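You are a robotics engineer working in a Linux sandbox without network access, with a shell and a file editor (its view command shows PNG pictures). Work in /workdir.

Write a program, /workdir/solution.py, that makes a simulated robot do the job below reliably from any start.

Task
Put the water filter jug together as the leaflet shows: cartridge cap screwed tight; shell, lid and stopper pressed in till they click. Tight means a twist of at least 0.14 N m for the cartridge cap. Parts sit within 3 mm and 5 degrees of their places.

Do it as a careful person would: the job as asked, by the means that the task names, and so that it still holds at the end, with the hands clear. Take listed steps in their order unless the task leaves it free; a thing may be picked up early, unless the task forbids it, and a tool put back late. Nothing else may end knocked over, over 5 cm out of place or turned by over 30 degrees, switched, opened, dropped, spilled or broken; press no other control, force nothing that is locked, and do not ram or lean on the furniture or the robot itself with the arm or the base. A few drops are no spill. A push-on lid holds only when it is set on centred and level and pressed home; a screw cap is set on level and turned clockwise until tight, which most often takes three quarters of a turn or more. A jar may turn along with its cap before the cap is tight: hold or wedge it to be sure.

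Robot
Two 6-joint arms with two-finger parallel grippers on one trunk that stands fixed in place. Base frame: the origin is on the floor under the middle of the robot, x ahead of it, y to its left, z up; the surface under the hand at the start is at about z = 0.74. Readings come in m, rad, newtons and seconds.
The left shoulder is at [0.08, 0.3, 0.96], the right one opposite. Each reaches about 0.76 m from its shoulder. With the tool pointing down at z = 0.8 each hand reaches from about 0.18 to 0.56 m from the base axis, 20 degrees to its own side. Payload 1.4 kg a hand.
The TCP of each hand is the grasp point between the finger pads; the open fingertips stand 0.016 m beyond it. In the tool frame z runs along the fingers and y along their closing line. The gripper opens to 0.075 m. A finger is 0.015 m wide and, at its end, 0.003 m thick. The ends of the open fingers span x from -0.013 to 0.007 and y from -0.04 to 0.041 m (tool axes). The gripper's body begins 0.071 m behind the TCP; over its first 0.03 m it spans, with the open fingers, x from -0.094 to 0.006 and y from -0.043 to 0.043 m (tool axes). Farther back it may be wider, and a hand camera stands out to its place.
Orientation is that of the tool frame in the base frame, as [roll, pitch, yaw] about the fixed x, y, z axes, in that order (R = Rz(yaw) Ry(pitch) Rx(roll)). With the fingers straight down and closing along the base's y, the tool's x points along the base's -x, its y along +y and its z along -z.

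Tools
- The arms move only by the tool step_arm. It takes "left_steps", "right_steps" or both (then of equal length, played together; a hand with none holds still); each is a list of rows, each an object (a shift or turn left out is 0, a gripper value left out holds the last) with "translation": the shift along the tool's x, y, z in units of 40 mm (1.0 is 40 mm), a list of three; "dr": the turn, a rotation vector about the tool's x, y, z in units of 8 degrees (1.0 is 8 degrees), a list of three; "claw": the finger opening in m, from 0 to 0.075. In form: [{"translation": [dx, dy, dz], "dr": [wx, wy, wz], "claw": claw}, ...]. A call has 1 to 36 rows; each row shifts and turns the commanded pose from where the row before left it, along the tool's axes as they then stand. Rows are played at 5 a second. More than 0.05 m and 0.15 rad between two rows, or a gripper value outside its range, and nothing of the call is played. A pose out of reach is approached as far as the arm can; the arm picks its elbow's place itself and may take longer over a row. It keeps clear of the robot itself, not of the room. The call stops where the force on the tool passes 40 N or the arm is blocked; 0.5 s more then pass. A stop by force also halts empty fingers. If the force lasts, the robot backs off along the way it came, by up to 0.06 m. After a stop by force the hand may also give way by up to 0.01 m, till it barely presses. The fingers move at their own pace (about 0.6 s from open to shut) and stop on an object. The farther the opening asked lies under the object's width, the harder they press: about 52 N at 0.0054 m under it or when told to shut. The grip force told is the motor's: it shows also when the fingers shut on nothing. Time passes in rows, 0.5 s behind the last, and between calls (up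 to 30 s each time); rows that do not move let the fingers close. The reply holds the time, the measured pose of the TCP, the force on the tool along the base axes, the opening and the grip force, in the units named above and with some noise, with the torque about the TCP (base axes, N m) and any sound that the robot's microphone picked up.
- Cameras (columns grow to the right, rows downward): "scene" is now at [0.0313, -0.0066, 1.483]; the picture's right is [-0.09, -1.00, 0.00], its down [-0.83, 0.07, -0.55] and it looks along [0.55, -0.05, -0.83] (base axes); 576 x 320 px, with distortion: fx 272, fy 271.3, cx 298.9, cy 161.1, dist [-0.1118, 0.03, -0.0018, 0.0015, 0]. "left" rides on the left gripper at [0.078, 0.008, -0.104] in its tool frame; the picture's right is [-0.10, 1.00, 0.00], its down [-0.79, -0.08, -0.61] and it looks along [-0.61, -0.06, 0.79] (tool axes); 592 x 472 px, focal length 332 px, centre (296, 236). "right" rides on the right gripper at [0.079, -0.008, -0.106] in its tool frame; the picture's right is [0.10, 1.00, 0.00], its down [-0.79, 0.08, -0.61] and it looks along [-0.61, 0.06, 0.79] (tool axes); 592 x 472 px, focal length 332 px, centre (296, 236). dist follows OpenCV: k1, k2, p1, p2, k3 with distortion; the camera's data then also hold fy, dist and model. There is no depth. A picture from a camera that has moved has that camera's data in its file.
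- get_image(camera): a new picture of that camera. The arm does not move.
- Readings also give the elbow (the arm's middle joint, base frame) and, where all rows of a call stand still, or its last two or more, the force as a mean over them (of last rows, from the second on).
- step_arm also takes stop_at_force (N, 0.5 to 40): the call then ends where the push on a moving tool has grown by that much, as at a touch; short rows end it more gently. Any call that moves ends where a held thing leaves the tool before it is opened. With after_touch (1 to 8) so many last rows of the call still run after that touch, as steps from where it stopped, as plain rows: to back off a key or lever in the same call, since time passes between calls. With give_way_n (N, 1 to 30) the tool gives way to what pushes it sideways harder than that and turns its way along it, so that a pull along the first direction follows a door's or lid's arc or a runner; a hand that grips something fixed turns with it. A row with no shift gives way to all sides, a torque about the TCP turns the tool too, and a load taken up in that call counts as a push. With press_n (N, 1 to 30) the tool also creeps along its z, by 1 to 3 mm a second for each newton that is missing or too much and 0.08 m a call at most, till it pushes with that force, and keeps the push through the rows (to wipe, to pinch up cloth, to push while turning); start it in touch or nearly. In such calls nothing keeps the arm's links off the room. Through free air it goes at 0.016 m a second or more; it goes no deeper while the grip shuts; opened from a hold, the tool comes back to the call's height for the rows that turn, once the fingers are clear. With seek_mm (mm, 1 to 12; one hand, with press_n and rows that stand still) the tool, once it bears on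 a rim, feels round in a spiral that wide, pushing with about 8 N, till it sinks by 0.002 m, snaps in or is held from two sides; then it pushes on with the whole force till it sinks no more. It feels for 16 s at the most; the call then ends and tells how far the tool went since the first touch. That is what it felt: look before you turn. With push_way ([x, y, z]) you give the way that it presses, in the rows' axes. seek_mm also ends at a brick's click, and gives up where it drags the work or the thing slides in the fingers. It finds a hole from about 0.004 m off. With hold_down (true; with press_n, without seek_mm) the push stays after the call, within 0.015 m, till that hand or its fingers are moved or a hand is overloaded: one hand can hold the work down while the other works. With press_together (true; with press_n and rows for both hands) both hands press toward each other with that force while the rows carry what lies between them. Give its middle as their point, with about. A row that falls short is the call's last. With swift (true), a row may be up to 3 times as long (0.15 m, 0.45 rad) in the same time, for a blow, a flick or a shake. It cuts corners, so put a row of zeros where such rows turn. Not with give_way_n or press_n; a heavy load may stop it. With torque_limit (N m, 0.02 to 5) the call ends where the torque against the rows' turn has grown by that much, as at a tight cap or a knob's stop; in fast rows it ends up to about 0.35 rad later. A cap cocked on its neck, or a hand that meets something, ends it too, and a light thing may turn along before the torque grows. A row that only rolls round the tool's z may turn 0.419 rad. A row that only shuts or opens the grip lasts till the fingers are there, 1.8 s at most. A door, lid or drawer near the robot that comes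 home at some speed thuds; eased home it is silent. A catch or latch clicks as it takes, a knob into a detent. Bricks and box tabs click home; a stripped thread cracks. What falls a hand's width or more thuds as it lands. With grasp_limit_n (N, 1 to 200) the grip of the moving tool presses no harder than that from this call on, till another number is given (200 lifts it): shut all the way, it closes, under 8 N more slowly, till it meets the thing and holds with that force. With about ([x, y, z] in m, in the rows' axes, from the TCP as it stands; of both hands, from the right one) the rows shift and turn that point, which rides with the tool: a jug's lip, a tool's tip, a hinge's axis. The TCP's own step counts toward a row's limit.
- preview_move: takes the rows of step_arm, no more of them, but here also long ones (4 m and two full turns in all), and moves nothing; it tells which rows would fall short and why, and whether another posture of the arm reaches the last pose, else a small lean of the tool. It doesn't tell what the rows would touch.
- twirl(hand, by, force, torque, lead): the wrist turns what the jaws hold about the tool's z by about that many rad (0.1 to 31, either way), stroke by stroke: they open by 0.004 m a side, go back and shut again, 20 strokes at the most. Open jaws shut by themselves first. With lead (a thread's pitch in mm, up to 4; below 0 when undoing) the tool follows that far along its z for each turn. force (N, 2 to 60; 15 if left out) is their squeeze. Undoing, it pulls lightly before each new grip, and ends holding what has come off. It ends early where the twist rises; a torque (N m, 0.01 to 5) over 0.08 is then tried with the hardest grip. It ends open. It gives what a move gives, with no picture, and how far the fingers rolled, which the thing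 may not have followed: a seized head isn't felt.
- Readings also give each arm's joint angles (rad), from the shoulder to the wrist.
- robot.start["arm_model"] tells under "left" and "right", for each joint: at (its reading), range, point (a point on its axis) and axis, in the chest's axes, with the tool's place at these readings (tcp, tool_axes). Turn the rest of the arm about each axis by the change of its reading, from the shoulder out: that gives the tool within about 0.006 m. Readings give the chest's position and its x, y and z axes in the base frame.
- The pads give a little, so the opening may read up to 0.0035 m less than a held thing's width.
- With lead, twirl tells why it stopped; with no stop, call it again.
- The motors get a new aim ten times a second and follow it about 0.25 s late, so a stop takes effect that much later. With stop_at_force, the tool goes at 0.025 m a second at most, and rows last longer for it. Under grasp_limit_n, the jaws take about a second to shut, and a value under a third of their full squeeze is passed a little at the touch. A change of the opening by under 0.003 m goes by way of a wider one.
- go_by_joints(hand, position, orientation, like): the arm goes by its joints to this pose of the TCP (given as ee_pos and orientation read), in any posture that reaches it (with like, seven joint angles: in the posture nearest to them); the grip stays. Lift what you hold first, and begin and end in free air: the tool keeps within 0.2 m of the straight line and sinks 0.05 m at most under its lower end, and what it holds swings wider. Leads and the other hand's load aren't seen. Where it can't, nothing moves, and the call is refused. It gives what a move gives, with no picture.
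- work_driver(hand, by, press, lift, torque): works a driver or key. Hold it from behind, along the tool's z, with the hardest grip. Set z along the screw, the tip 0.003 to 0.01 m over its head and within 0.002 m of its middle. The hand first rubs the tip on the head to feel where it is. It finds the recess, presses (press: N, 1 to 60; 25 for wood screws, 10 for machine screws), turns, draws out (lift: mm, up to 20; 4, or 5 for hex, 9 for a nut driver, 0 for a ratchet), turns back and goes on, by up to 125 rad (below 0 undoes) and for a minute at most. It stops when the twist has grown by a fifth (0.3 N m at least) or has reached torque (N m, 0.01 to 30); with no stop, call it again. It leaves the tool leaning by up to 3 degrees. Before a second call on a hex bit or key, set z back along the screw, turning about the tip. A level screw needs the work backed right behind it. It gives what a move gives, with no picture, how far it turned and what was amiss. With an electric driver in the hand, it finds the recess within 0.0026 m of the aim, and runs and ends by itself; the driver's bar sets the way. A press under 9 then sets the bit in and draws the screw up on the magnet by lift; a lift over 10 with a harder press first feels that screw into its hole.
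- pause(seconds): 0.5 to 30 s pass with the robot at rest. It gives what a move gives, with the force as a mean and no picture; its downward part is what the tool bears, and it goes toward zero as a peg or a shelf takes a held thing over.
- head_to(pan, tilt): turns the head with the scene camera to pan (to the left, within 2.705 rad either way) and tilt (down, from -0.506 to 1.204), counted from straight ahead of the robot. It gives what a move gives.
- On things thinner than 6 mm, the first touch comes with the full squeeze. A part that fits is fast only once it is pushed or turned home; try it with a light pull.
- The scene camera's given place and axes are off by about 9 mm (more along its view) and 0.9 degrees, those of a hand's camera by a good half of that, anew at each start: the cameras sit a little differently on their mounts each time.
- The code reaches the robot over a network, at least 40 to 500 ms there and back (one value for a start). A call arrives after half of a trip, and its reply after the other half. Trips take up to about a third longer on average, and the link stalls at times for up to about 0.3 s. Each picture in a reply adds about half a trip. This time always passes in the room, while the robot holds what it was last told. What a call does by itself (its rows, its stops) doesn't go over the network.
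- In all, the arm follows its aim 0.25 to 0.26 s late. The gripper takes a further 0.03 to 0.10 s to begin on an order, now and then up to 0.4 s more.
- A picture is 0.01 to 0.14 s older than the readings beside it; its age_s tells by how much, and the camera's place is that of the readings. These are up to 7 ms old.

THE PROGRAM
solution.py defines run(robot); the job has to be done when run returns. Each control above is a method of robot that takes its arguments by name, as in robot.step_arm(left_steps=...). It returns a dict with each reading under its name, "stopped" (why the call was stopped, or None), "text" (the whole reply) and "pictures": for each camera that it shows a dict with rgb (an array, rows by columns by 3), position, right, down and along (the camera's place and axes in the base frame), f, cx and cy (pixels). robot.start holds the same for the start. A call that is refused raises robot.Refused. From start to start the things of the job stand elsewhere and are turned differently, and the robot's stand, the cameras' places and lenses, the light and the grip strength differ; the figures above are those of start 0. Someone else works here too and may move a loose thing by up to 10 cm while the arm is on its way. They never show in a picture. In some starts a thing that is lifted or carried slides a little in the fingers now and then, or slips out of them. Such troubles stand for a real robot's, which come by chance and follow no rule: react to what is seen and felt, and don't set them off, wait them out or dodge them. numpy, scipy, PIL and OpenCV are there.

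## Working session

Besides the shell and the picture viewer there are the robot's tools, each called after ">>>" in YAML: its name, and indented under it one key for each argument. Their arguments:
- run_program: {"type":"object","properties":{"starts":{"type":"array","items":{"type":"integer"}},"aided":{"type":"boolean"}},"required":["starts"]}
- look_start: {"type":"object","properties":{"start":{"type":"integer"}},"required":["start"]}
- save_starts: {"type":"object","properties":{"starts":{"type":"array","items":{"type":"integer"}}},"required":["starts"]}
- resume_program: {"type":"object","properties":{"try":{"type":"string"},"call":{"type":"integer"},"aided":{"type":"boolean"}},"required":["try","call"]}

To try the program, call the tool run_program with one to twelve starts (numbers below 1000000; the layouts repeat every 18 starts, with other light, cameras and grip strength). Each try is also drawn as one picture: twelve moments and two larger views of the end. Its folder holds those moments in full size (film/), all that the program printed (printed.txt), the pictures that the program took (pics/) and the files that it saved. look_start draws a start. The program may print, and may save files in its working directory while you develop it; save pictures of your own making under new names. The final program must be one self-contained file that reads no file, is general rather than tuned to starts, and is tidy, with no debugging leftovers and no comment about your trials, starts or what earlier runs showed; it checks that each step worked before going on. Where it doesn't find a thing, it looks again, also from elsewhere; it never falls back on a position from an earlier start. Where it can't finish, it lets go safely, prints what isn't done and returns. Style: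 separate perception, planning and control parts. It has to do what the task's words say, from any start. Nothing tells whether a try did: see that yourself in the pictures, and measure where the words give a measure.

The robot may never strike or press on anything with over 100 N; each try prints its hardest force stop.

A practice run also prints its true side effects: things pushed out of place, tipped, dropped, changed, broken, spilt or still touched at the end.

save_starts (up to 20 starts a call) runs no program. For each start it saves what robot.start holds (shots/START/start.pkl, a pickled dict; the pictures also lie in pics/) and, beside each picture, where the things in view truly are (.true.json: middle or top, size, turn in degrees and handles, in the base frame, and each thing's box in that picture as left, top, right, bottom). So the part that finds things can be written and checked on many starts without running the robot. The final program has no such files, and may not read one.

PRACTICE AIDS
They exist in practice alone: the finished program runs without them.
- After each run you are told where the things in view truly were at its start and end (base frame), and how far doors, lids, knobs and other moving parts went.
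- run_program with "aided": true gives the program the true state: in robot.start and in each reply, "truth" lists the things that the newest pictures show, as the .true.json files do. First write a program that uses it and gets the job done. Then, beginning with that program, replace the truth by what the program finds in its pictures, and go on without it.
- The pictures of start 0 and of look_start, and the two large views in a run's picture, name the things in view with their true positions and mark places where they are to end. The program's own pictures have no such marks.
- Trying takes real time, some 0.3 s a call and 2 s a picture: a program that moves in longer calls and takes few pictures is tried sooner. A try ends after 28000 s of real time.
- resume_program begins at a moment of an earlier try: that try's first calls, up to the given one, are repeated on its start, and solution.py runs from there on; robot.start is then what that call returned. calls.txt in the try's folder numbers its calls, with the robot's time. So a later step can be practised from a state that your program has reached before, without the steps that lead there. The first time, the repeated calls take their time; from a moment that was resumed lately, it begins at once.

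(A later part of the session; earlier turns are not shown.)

```bash
cd /workdir && cat src/60_control.py; cat dev/base0.py; cat dev/exp3.py
```

```text
# ======================================================================================
# Control: one arm
# ======================================================================================

class Trouble(Exception):
    """A step did not work."""


class Link:
    """The robot, its latest readings and the sounds that it has heard."""

    def __init__(self, robot):
        self.robot, self.readings, self.heard = robot, dict(robot.start), []

    def call(self, tool, **arguments):
        try:
            reply = getattr(self.robot, tool)(**arguments)
        except self.robot.Refused as refusal:
            raise Trouble(f"the robot refused a move: {refusal}")
        self.readings.update(reply)
        self.heard += [sound for sound in ("click", "thud", "crack") if sound in reply["text"]]
        return reply

    def picture(self, camera):
        return self.call("get_image", camera=camera)["pictures"][camera]


def eased(count):
    """Shares of a way for so many rows, slow at both ends."""
    speed = np.minimum(np.minimum(np.arange(count), np.arange(count)[::-1]) + 1, 3)
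    return np.cumsum(speed) / speed.sum()


class Arm:
    def __init__(self, link, hand):
        self.link, self.hand = link, hand
        self.aim = self.pose  # the commanded pose, which the soft joints trail
        self.held = None  # the part in the fingers, in the tool frame
        self.stated_mount = self.mount = None

    @property
    def pose(self):
        readings = self.link.readings
        return Pose(Rotation.from_euler("xyz", readings[f"{self.hand}_orientation"]).as_matrix(), readings[f"{self.hand}_ee_pos"])

    @property
    def opening(self):
        return float(self.link.readings[f"{self.hand}_grip_width"])

    @property
    def force(self):
        return np.array(self.link.readings[f"{self.hand}_ft_force"], float)

    @property
    def torque(self):
        return np.array(self.link.readings[f"{self.hand}_wrist_torque"], float)

    def play(self, poses, claw=None, **options):
        """Commands poses row by row. Gives why the robot stopped, or None."""
        if min(slack_at(self.hand, pose) for pose in poses) < min(0.0, slack_at(self.hand, self.aim)) - 0.02:
            raise Trouble("the pose is out of reach")
        for first in range(0, len(poses), 36):
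            rows = []
            for pose in poses[first:first + 36]:
                step = self.aim.inverse() @ pose
                rows.append({"translation": (step.p / 0.04).tolist(), "dr": (rotvec(step.R) / (8 * DEG)).tolist()})
                self.aim = pose
            if claw is not None:
                rows[0]["claw"] = float(np.clip(claw, 0, MAX_OPENING))
            stopped = self.link.call("step_arm", **{f"{self.hand}_steps": rows}, **options)["stopped"]
            if stopped:
                self.aim = self.pose
                return stopped
        return None

    def glide(self, poses, claw=None):
        """Commands poses on a way that should be free."""
        stopped = self.play(poses, claw)
        if stopped:
            raise Trouble(f"the arm was stopped ({stopped})")

    def line(self, goal, pace=0.012, claw=None):
        distance, angle = self.aim.gap(goal)
        count = int(np.ceil(max(distance / pace, angle / (5 * pace), 1)))
        self.glide([self.aim.toward(goal, share) for share in eased(count + 2 * (count > 1))], claw)

    def follow(self, route, claw=None):
        """Goes through postures, and checks the commanded pose against the readings at the end."""
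        joints = np.vstack([np.linspace(a, b, 25) for a, b in zip(route, route[1:])])
        poses = poses_at(self.hand, joints)
        pace = (0.025, 0.1) if self.held else (0.036, 0.125)
        length = np.cumsum([0] + [max(np.divide(a.gap(b), pace)) + 1e-9 for a, b in zip(poses, poses[1:])])
        marks = eased(int(length[-1]) + 3) * length[-1]
        self.glide(poses_at(self.hand, np.array([np.interp(marks, length, column) for column in joints.T]).T), claw)
        self.aim = self.aim.toward(self.pose, 0.25 if self.aim.gap(self.pose)[0] < 0.012 else 1)

    def settle(self, goal, tolerance=0.8 * MM, point=np.zeros(3), tries=6):
        """Nudges the command until a point of the tool is, by the readings, where the goal has it."""
        for attempt in range(tries):
            miss, turn = goal.apply(point) - self.pose.apply(point), rotvec(goal.R @ self.pose.R.T)
            crooked = attempt < 2 and norm(turn) > 0.8 * DEG
            if norm(miss * [1, 1, 0.6]) < tolerance and not crooked:
                return
            if norm(miss) > 0.015:
                raise Trouble("something holds the hand back")
            aim = self.aim.turned(rot(0.7 * turn * crooked), self.aim.apply(point))
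            self.glide([aim.shifted(0.7 * miss)] * 2)

    def reach(self, goal, tolerance=0.8 * MM, point=np.zeros(3), pace=0.012, claw=None):
        self.line(goal, pace, claw)
        self.settle(goal, tolerance, point)

    def grip(self, opening):
        """Sets the fingers and waits till they stand."""
        for _ in range(4):
            before = self.opening
            self.play([self.aim] * 2, opening)
            if abs(self.opening - opening) < MM or abs(self.opening - before) < 0.3 * MM:
                return

    def has(self, part):
        """Whether the shut fingers stand as far apart as this part keeps them."""
        return max(part.width - 0.006, 0.0004) < self.opening < part.width + 0.005

    def calibrate(self):
        shots = []
        for opening in (0.035, MAX_OPENING):
            self.grip(opening)
            shots.append((self.link.picture(self.hand), self.opening))
        self.stated_mount = self.pose.inverse() @ camera_of(shots[-1][0])
        match, self.mount = calibrate_mount(shots, self.stated_mount)
        return match

    def look(self):
        """A view from the hand's camera, and the tool's pose that goes with it."""
        picture = self.link.picture(self.hand)
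        tool = camera_of(picture) @ self.stated_mount.inverse()
        view = View(picture, tool @ self.mount)
        view.cover_gripper(tool, self.opening)
        return view, tool


import numpy as np, time, pickle
from scipy.spatial.transform import Rotation as Rot
DOWN=np.diag([-1.,1,-1]); SIDE={'left':1,'right':-1}
def rx(a): c,s=np.cos(a),np.sin(a); return np.array([[1,0,0],[0,c,-s],[0,s,c]])
def ry(a): c,s=np.cos(a),np.sin(a); return np.array([[c,0,s],[0,1,0],[-s,0,c]])
def rz(a): c,s=np.cos(a),np.sin(a); return np.array([[c,-s,0],[s,c,0],[0,0,1]])
def tool(yaw,tilt): return rz(np.radians(yaw))@ry(-np.radians(tilt))@DOWN
LO=np.array([-2.5,-1.536,0.035,-1.536,-1.536,-2.059]);HI=np.array([2.5,2.059,3.054,1.536,1.536,2.059])
FA=np.hypot(.245,.06);FB=np.arctan2(.06,.245)
def ik(h,p,R):
    W=p-0.1663*R[:,2]-0.044*R[:,0]-np.array([.06,.3*SIDE[h],.96])
    a=np.arctan2(W[1],W[0]);M=rz(-a)@R@DOWN
    b=-np.arcsin(M[1,2]);pit=np.arctan2(M[0,2],M[2,2]);c=np.arctan2(M[1,0],M[1,1])
    r=np.hypot(W[0],W[1])-.02+.074*np.sin(pit);z=W[2]+.074*np.cos(pit)
    k=(r*r+z*z-.264**2-FA**2)/(2*.264*FA)
    if abs(k)>1: return None,-1
    e=np.arccos(k);q2=np.arctan2(r,z)-np.arctan2(FA*np.sin(e),.264+FA*np.cos(e));q4=e+FB
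    q=np.array([a,q2,q4,np.pi+pit-q2-q4,b,c])
    return q,min((q-LO).min(),(HI-q).min(),e-0.15)
def fk(h,q):
    a,q2,q4,q5,b,c=q;pit=q2+q4+q5-np.pi
    R=rz(a)@ry(pit)@rx(b)@rz(c)@DOWN
    W=np.array([.02,0,0])+ry(q2)@[0,0,.264]+ry(q2+q4-np.pi/2)@[.245,0,.06]+ry(pit)@[0,0,-.074]
    return np.array([.06,.3*SIDE[h],.96])+rz(a)@W+0.1663*R[:,2]+0.044*R[:,0],R
def canon(h,j): s=SIDE[h]; return np.array([-s*j[0],j[1],j[3],j[4],s*(j[5]-np.pi/2),s*j[6]])
def pose(r,h): return np.array(r[h+'_ee_pos']), Rot.from_euler('xyz',r[h+'_orientation']).as_matrix()
def rows(p0,R0,p1,R1,claw=None,ds=0.03,da=0.12):
    rv=Rot.from_matrix(R0.T@R1).as_rotvec()
    n=max(1,int(np.ceil(max(np.linalg.norm(p1-p0)/ds,np.linalg.norm(rv)/da))))
    out=[];R=R0
    for i in range(n):
        d={'translation':list(R.T@(p1-p0)/n/0.04),'dr':list(np.degrees(rv)/n/8)}
        if claw is not None: d['claw']=claw
        out.append(d); R=R@Rot.from_rotvec(rv/n).as_matrix()
    return out
def run(robot):
    S={'r':robot.start};rng=np.random.default_rng(0);D=[]
    for h,P,yaw in (('right',np.array([.50,-.42,.80]),-10),('left',np.array([.36,.25,.81]),-5)):
        cmd=list(pose(S['r'],h))
        def go(p,R,claw=None):
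            S['r']=robot.step_arm(**{h+'_steps':rows(*cmd,p,R,claw,ds=.015)+[{}]*4});cmd[:]=p,R
        R=tool(yaw,25);go(P+[0,0,.08],R,0.);go(P,R);P=P-[0,0,.08]
        go(P,R)
        for k in range(25):
            p=P+rng.uniform(-.008,.008,3);Q=Rot.from_rotvec(rng.uniform(-.02,.02,3)).as_matrix()@R
            go(p,Q);D.append((h,p,Q,{k:v for k,v in S['r'].items() if k not in('pictures','truth')}))
        go(P+[0,0,.12],R)
    pickle.dump(D,open('d.pkl','wb'))
```

View /workdir/start0/pics/000_scene.png

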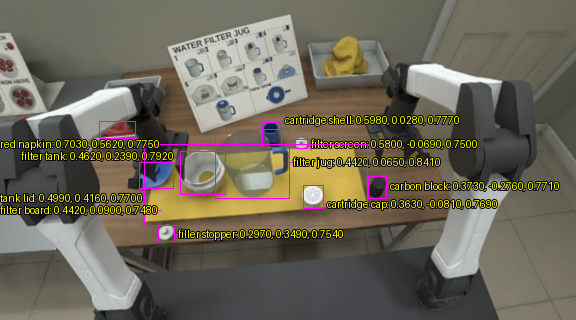

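View /workdir/tmp/all_a.png

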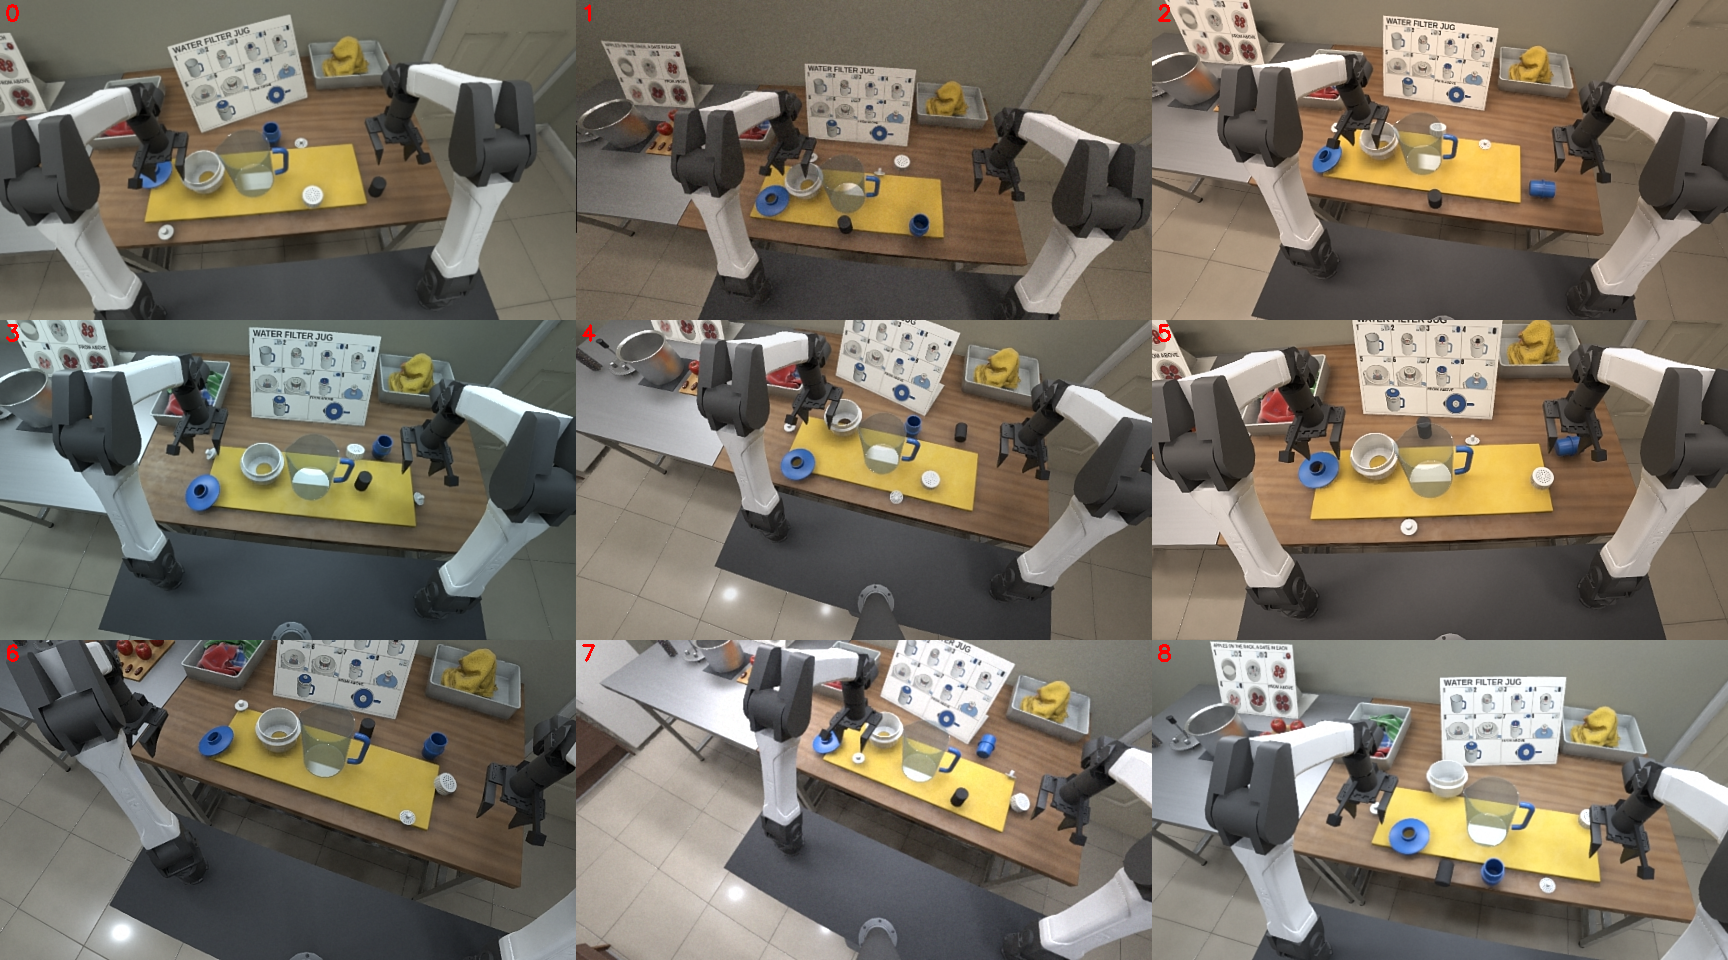

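```bash
cd /workdir && cat dev/vis0.py | sed -n '/^def draw/,$p'; cat dev/exp1.py; cat tmp/tab.py; python tmp/tab.py; ls runs/004_start0 runs/004_start0/pics runs/003_start0 runs/003_start0/pics; cat shots/2/pics/000_scene.true.json | head -c 1500
```

```text
def draw(view,bodies,others=(),z=4,pad=15,size=None):
    pts,tan,con=outline(view,bodies,others); uv=view.project(pts); n=view.normals(pts,tan)
    off,cl=view.edges(uv,n,con,1.0)
    c=(uv.min(0)+uv.max(0))/2; w=(uv.max(0)-uv.min(0)).max()+2*pad
    size=size or int(w*z); z=size/w
    M=np.array([[-z,0,size/2+z*c[0]],[0,-z,size/2+z*c[1]]])
    im=cv2.warpAffine((255*(view.rgb[:,:,::-1]/255)**.75).astype(np.uint8),M,(size,size),flags=cv2.INTER_CUBIC)
    for p,o,k in zip(uv@M[:,:2].T+M[:,2],off,cl):
        cv2.circle(im,tuple(np.rint(p*16).astype(int)),20,(0,200,0) if k>.4 and abs(o)<1 else (0,0,255),-1,cv2.LINE_AA,4)
    return im
def grid(ims,c): 
    ims=ims+[ims[0]*0]*(-len(ims)%c); return np.vstack([np.hstack(ims[i:i+c]) for i in range(0,len(ims),c)])
def run(robot):
    np.set_printoptions(precision=4,suppress=True,linewidth=150)
    S={'r':robot.start}; shots=[]; T0=time.time()
    def go(h,p,yaw,tilt,claw=None):
        p=np.array(p);R=tool(yaw,tilt)
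        if ik(h,p,R)[1]<0: print('unreach',p,yaw,tilt)
        S['r']=r=robot.step_arm(**{h+'_steps':rows(*pose(S['r'],h),p,R,claw)})
        q,Q=pose(r,h)
        print(h,p,'err',(q-p),np.degrees(Rot.from_matrix(Q@R.T).as_rotvec()).round(2),r['stopped'],r[h+'_ft_force'])
    def snap(h,name):
        S['r']=robot.pause(seconds=0.5)
        r=robot.get_image(camera=h); shots.append((name,h,r['pictures'][h],{k:v for k,v in S['r'].items() if k!='pictures'}))
    h='right'
    for tr in [0,0,0,.025,.025,.025,.025,.025,.025,0,0,-.025,-.025,-.025,-.025,-.025,-.025,-.025,-.025,0,0]:
        S['r']=r=robot.step_arm(right_steps=[{'translation':[tr,tr,-tr]}])
        print(tr,r['time'],r['right_ee_pos'],r['right_joint angles'],r['right_ft_force'])
    go(h,[.335,-.28,.83],0,0);snap(h,'block')
    go(h,[.32,-.28,.79],0,35);snap(h,'block')
    go(h,[.32,-.28,.86],0,20)
    go(h,[.36,-.085,.84],35,-15);snap(h,'cap')
    go(h,[.35,-.09,.815],35,10);snap(h,'cap')
    go(h,[.32,-.112,.80],35,38);snap(h,'cap')
    go(h,[.36,-.15,.86],30,20)
    go(h,[.555,-.08,.80],24,22);snap(h,'screen')
    go(h,[.545,-.085,.79],24,40);snap(h,'screen')
    go(h,[.56,-.03,.82],50,42);snap(h,'shell')
    go(h,[.58,-.01,.86],50,45);snap(h,'shell')
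    go(h,[.45,-.15,.90],40,30)
    go(h,[.30,-.05,.90],45,35);snap(h,'jug')
    go(h,[.36,.0,.98],45,15);snap(h,'jug')
    go(h,[.3,-.3,.95],0,0)
    h='left'
    go(h,[.297,.349,.80],10,-25);snap(h,'stopper')
    go(h,[.285,.347,.79],10,10);snap(h,'stopper')
    go(h,[.27,.345,.775],10,40);snap(h,'stopper')
    go(h,[.30,.35,.85],10,30)
    go(h,[.42,.40,.80],15,35);snap(h,'lid')
    go(h,[.48,.41,.84],15,15);snap(h,'lid')
    go(h,[.52,.42,.88],15,5);snap(h,'lid')
    go(h,[.50,.24,.90],-8,2);snap(h,'tank')
    go(h,[.44,.245,.89],-8,20);snap(h,'tank')
    go(h,[.34,.26,.88],-8,35)
    go(h,[.34,.26,.82],-8,40);snap(h,'tank')
    go(h,[.33,.26,.79],-8,42);snap(h,'tank')
    go(h,[.30,.25,.98],-30,10);snap(h,'jug')
    go(h,[.44,.09,.99],-30,14);snap(h,'jug')
    for w in (.06,.04,.02,0.):
        go(h,[.44,.09,.99],-30,14,w);snap(h,'f')
    go(h,[.3,.3,.95],0,0)
    pickle.dump(shots,open('shots.pkl','wb'))
    print('wall',T0,time.time())
import json,collections
T=collections.defaultdict(dict)
for s in range(18):
    for c in ['scene','left','right']:
        for t in json.load(open(f'shots/{s}/pics/000_{c}.true.json'))['things']:
            T[t['name']][s]=t
for n,d in T.items():
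    if n.split()[0] not in ('filter','carbon','cartridge','tank','filler'): print(n,len(d)); continue
    print(n, set(k for t in d.values() for k in t), set(tuple(t['size']) for t in d.values()))
    print('  '+' | '.join(f"{s}: {t['centre'][0]:.3f} {t['centre'][1]:.3f} z{t['foot_top_z'][0]:.3f} y{t['yaw']:.0f} t{t['tilt']:.0f}" for s,t in d.items()))
filter tank {'tilt', 'size', 'foot_top_z', 'box', 'yaw', 'centre', 'name'} {(0.134, 0.134, 0.072)}
  0: 0.462 0.239 z0.756 y175 t0 | 1: 0.422 0.295 z0.756 y-90 t0 | 2: 0.472 0.295 z0.756 y-90 t0 | 3: 0.422 0.145 z0.756 y-90 t0 | 4: 0.498 0.259 z0.756 y81 t0 | 5: 0.448 0.192 z0.756 y-84 t0 | 6: 0.522 0.295 z0.756 y-90 t0 | 7: 0.564 0.258 z0.756 y-104 t0 | 8: 0.642 0.142 z0.737 y-3 t11 | 9: 0.472 0.245 z0.756 y-90 t0 | 10: 0.548 0.097 z0.737 y95 t10 | 11: 0.561 0.188 z0.740 y91 t0 | 12: 0.522 0.145 z0.756 y-90 t0 | 13: 0.547 0.182 z0.738 y180 t10 | 14: 0.476 0.259 z0.736 y86 t13 | 15: 0.300 0.201 z0.756 y82 t0 | 16: 0.472 0.295 z0.756 y-90 t0 | 17: 0.472 0.195 z0.756 y-90 t0
carbon block {'tilt', 'size', 'foot_top_z', 'box', 'yaw', 'centre', 'name'} {(0.042, 0.042, 0.062)}
  0: 0.373 -0.276 z0.740 y171 t0 | 1: 0.283 0.127 z0.756 y-161 t0 | 2: 0.301 0.077 z0.740 y-87 t0 | 3: 0.401 -0.169 z0.756 y15 t0 | 4: 0.570 -0.167 z0.731 y90 t90 | 5: 0.559 0.057 z0.740 y-125 t0 | 6: 0.639 0.052 z0.740 y-80 t0 | 7: 0.422 -0.070 z0.756 y-116 t0 | 8: 0.330 0.087 z0.736 y-91 t90 | 9: 0.285 -0.006 z0.731 y88 t90 | 10: 0.448 -0.199 z0.756 y93 t0 | 11: 0.392 -0.401 z0.733 y-3 t90 | 12: 0.593 -0.317 z0.756 y-113 t0 | 13: 0.558 -0.184 z0.740 y-50 t0 | 14: 0.414 -0.266 z0.740 y-148 t0 | 15: 0.566 -0.241 z0.731 y90 t90 | 16: 0.362 -0.056 z0.756 y-40 t0 | 17: 0.619 -0.163 z0.736 y93 t90
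filter screen {'tilt', 'size', 'foot_top_z', 'box', 'yaw', 'centre', 'name'} {(0.042, 0.042, 0.02)}
  0: 0.580 -0.069 z0.740 y124 t0 | 1: 0.511 0.039 z0.733 y57 t46 | 2: 0.536 -0.062 z0.756 y33 t0 | 3: 0.378 -0.362 z0.737 y-70 t24 | 4: 0.266 0.011 z0.735 y-142 t29 | 5: 0.524 -0.087 z0.739 y-176 t24 | 6: 0.397 -0.129 z0.756 y145 t0 | 7: 0.611 -0.220 z0.735 y-106 t46 | 8: 0.354 -0.195 z0.740 y138 t0 | 9: 0.461 -0.276 z0.740 y-151 t0 | 10: 0.525 -0.066 z0.740 y-131 t0 | 11: 0.425 -0.245 z0.756 y-166 t0 | 12: 0.351 -0.080 z0.740 y-127 t0 | 13: 0.253 -0.326 z0.740 y86 t0 | 14: 0.214 -0.120 z0.738 y-99 t27 | 15: 0.535 -0.091 z0.740 y-167 t0 | 16: 0.395 -0.221 z0.740 y-168 t0 | 17: 0.311 -0.067 z0.740 y-59 t0
cartridge shell {'tilt', 'size', 'foot_top_z', 'box', 'yaw', 'centre', 'name'} {(0.062, 0.062, 0.075)}
  0: 0.598 0.028 z0.740 y41 t0 | 1: 0.301 -0.102 z0.756 y171 t0 | 2: 0.382 -0.253 z0.722 y11 t81 | 3: 0.542 -0.237 z0.740 y36 t0 | 4: 0.532 0.012 z0.740 y125 t0 | 5: 0.479 -0.373 z0.728 y-173 t81 | 6: 0.644 -0.156 z0.740 y-159 t0 | 7: 0.678 -0.105 z0.728 y85 t81 | 8: 0.350 -0.039 z0.740 y-169 t0 | 9: 0.594 -0.125 z0.740 y-166 t0 | 10: 0.318 -0.161 z0.756 y-166 t0 | 11: 0.548 -0.196 z0.740 y-62 t0 | 12: 0.411 -0.223 z0.756 y-4 t0 | 13: 0.295 -0.421 z0.740 y127 t0 | 14: 0.531 -0.092 z0.728 y89 t81 | 15: 0.546 0.017 z0.740 y101 t0 | 16: 0.599 0.190 z0.740 y125 t0 | 17: 0.340 -0.212 z0.756 y-4 t0
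cartridge cap {'tilt', 'size', 'foot_top_z', 'box', 'yaw', 'centre', 'name'} {(0.059, 0.059, 0.026)}
  0: 0.363 -0.081 z0.756 y75 t0 | 1: 0.562 -0.043 z0.740 y13 t0 | 2: 0.572 0.113 z0.736 y47 t20 | 3: 0.525 -0.150 z0.739 y92 t19 | 4: 0.348 -0.084 z0.756 y8 t0 | 5: 0.375 -0.270 z0.756 y6 t0 | 6: 0.537 -0.212 z0.738 y-169 t19 | 7: 0.507 -0.269 z0.739 y10 t16 | 8: 0.578 -0.317 z0.756 y78 t0 | 9: 0.350 -0.171 z0.756 y-7 t0 | 10: 0.534 -0.264 z0.740 y134 t0 | 11: 0.259 -0.089 z0.739 y96 t19 | 12: 0.503 -0.315 z0.756 y-135 t0 | 13: 0.478 -0.330 z0.756 y73 t0 | 14: 0.463 -0.182 z0.737 y-164 t28 | 15: 0.323 -0.287 z0.756 y-112 t0 | 16: 0.552 -0.200 z0.738 y110 t19 | 17: 0.492 -0.262 z0.756 y36 t0
tank lid {'tilt', 'size', 'foot_top_z', 'yaw', 'centre', 'name'} {(0.12, 0.12, 0.028)}
  0: 0.499 0.416 z0.756 y-107 t0 | 1: 0.348 0.402 z0.756 y-90 t0 | 2: 0.397 0.476 z0.733 y69 t17 | 3: 0.320 0.324 z0.735 y-58 t13 | 4: 0.297 0.364 z0.756 y58 t0 | 5: 0.430 0.365 z0.756 y64 t0 | 6: 0.442 0.474 z0.730 y53 t18 | 7: 0.458 0.443 z0.736 y-172 t13 | 8: 0.424 0.212 z0.756 y176 t0 | 9: 0.388 0.430 z0.737 y-92 t16 | 10: 0.316 0.350 z0.740 y87 t10 | 11: 0.306 0.312 z0.738 y103 t11 | 12: 0.420 0.332 z0.736 y-64 t13 | 13: 0.277 0.262 z0.734 y92 t11 | 14: 0.235 0.405 z0.733 y-171 t12 | 15: 0.325 0.379 z0.733 y43 t14 | 16: 0.406 0.453 z0.756 y-107 t0 | 17: 0.460 0.399 z0.734 y27 t12
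filler stopper {'tilt', 'size', 'foot_top_z', 'yaw', 'centre', 'name'} {(0.044, 0.044, 0.029)}
  0: 0.297 0.349 z0.740 y-112 t0 | 1: 0.553 0.314 z0.740 y-38 t0 | 2: 0.537 0.498 z0.740 y131 t0 | 3: 0.464 0.337 z0.732 y121 t39 | 4: 0.442 0.461 z0.740 y135 t0 | 5: 0.254 0.098 z0.740 y124 t0 | 6: 0.598 0.461 z0.756 y77 t0 | 7: 0.432 0.297 z0.756 y-128 t0 | 8: 0.508 0.347 z0.740 y50 t0 | 9: 0.303 0.141 z0.740 y-178 t0 | 10: 0.441 0.409 z0.740 y62 t0 | 11: 0.487 0.300 z0.756 y73 t0 | 12: 0.627 0.291 z0.740 y37 t0 | 13: 0.256 0.053 z0.740 y-134 t0 | 14: 0.342 0.294 z0.756 y176 t0 | 15: 0.546 0.194 z0.740 y102 t0 | 16: 0.577 0.422 z0.740 y148 t0 | 17: 0.581 0.350 z0.740 y3 t0
filter jug {'tilt', 'size', 'foot_top_z', 'box', 'yaw', 'centre', 'name'} {(0.178, 0.129, 0.17)}
  0: 0.442 0.065 z0.756 y-90 t0 | 1: 0.392 0.115 z0.756 y-90 t0 | 2: 0.442 0.115 z0.756 y-90 t0 | 3: 0.392 -0.035 z0.756 y-90 t0 | 4: 0.392 0.065 z0.756 y-90 t0 | 5: 0.392 0.015 z0.756 y-90 t0 | 6: 0.492 0.115 z0.756 y-90 t0 | 7: 0.492 0.065 z0.756 y-90 t0 | 8: 0.492 -0.035 z0.756 y-90 t0 | 9: 0.442 0.065 z0.756 y-90 t0 | 10: 0.392 0.015 z0.756 y-90 t0 | 11: 0.392 -0.035 z0.756 y-90 t0 | 12: 0.492 -0.035 z0.756 y-90 t0 | 13: 0.392 -0.085 z0.756 y-90 t0 | 14: 0.342 0.065 z0.756 y-90 t0 | 15: 0.392 0.015 z0.756 y-90 t0 | 16: 0.442 0.115 z0.756 y-90 t0 | 17: 0.442 0.015 z0.756 y-90 t0
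filter board {'tilt', 'size', 'foot_top_z', 'box', 'yaw', 'centre', 'name'} {(0.66, 0.22, 0.016)}
  0: 0.442 0.090 z0.740 y-90 t0 | 1: 0.392 0.140 z0.740 y-90 t0 | 2: 0.442 0.140 z0.740 y-90 t0 | 3: 0.392 -0.010 z0.740 y-90 t0 | 4: 0.392 0.090 z0.740 y-90 t0 | 5: 0.392 0.040 z0.740 y-90 t0 | 7: 0.492 0.090 z0.740 y-90 t0 | 8: 0.492 -0.010 z0.740 y-90 t0 | 9: 0.442 0.090 z0.740 y-90 t0 | 10: 0.392 0.040 z0.740 y-90 t0 | 11: 0.392 -0.010 z0.740 y-90 t0 | 12: 0.492 -0.010 z0.740 y-90 t0 | 13: 0.392 -0.060 z0.740 y-90 t0 | 14: 0.342 0.090 z0.740 y-90 t0 | 15: 0.392 0.040 z0.740 y-90 t0 | 17: 0.442 0.040 z0.740 y-90 t0
red napkin 15
filter leaflet {'tilt', 'size', 'foot_top_z', 'box', 'yaw', 'centre', 'name'} {(0.42, 0.193, 0.265)}
  1: 0.753 0.147 z0.740 y-91 t0 | 2: 0.816 0.155 z0.740 y-93 t0 | 3: 0.749 0.024 z0.740 y-89 t0 | 4: 0.773 0.149 z0.740 y-107 t0 | 5: 0.723 0.042 z0.740 y-96 t0 | 7: 0.821 0.143 z0.740 y-103 t0 | 9: 0.786 0.200 z0.740 y-70 t0 | 10: 0.761 0.072 z0.740 y-81 t0 | 13: 0.751 0.038 z0.740 y-93 t0 | 14: 0.674 0.203 z0.740 y-91 t0 | 15: 0.721 0.056 z0.740 y-94 t0
blue tea towel 7
linen basket 8
green dish cloth 3
pitted date 1
runs/003_start0:
calls.txt
film
film.png
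pics
printed.txt
solution.py

runs/003_start0/pics:
000_left.json
000_left.png
000_right.json
000_right.png
000_scene.json
000_scene.png
003_left.json
003_left.png
006_left.json
006_left.png
008_left.json
008_left.png
014_right.json
014_right.png

runs/004_start0:
calls.txt
film
film.png
pics
printed.txt
shots.pkl
solution.py

runs/004_start0/pics:
000_left.json
000_left.png
000_right.json
000_right.png
000_scene.json
000_scene.png
028_right.json
028_right.png
032_right.json
032_right.png
037_right.json
037_right.png
041_right.json
041_right.png
044_right.json
044_right.png
049_right.json
049_right.png
053_right.json
053_right.png
057_right.json
057_right.png
060_right.json
060_right.png
065_right.json
065_right.png
069_right.json
069_right.png
074_left.json
074_left.png
078_left.json
078_left.png
082_left.json
082_left.png
087_left.json
087_left.png
090_left.json
090_left.png
094_left.json
094_left.png
098_left.json
098_left.png
101_left.json
101_left.png
106_left.json
106_left.png
110_left.json
110_left.png
113_left.json
113_left.png
117_left.json
117_left.png
120_left.json
120_left.png
124_left.json
124_left.png
127_left.json
127_left.png
131_left.json
131_left.png
{"time_s": 0.0, "things": [{"name": "filter tank", "centre": [0.472, 0.295, 0.792], "size": [0.134, 0.134, 0.072], "yaw": -90.0, "tilt": 0, "foot_top_z": [0.756, 0.828], "box": [207, 122, 248, 160]}, {"name": "carbon block", "centre": [0.301, 0.077, 0.771], "size": [0.042, 0.042, 0.062], "yaw": -87.0, "tilt": 0, "foot_top_z": [0.74, 0.802], "box": [275, 189, 291, 209]}, {"name": "filter screen", "centre": [0.536, -0.062, 0.766], "size": [0.042, 0.042, 0.02], "yaw": 33.0, "tilt": 0, "foot_top_z": [0.756, 0.776], "box": [327, 140, 339, 150]}, {"name": "cartridge shell", "centre": [0.382, -0.253, 0.77], "size":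 [0.062, 0.062, 0.075], "yaw": 11.0, "tilt": 81, "foot_top_z": [0.722, 0.818], "box": [377, 179, 404, 199]}, {"name": "cartridge cap", "centre": [0.572, 0.113, 0.762], "size": [0.059, 0.059, 0.026], "yaw": 47.0, "tilt": 20, "foot_top_z": [0.736, 0.789], "box": [277, 123, 294, 137]}, {"name": "tank lid", "centre": [0.397, 0.476, 0.769], "size": [0.12, 0.12, 0.028], "yaw": 69.0, "tilt": 17, "foot_top_z": [0.733, 0.805], "box": [161, 145, 190, 173]}, {"name": "filler stopper", "centre": [0.537, 0.498, 0.754], "size": [0.044, 0.044, 0.029], "yaw": 131.0, "tilt": 0, "foot_top_z": [0.74, 0.769], "box": [179, 123, 185, 133]}, {"name": "filter jug", "centre": [0.442, 0.115, 0.841], "size": [0.178, 0.129, 0.17], "yaw": -90.0, "tilt": 0, "foot_top_z": [0.756, 0.926], "box": [241, 112, 306, 175]}, {"name": "filter board", "centre": [0.442, 0.14, 0.748], "size": [0.66, 0.22, 0.016], "
```

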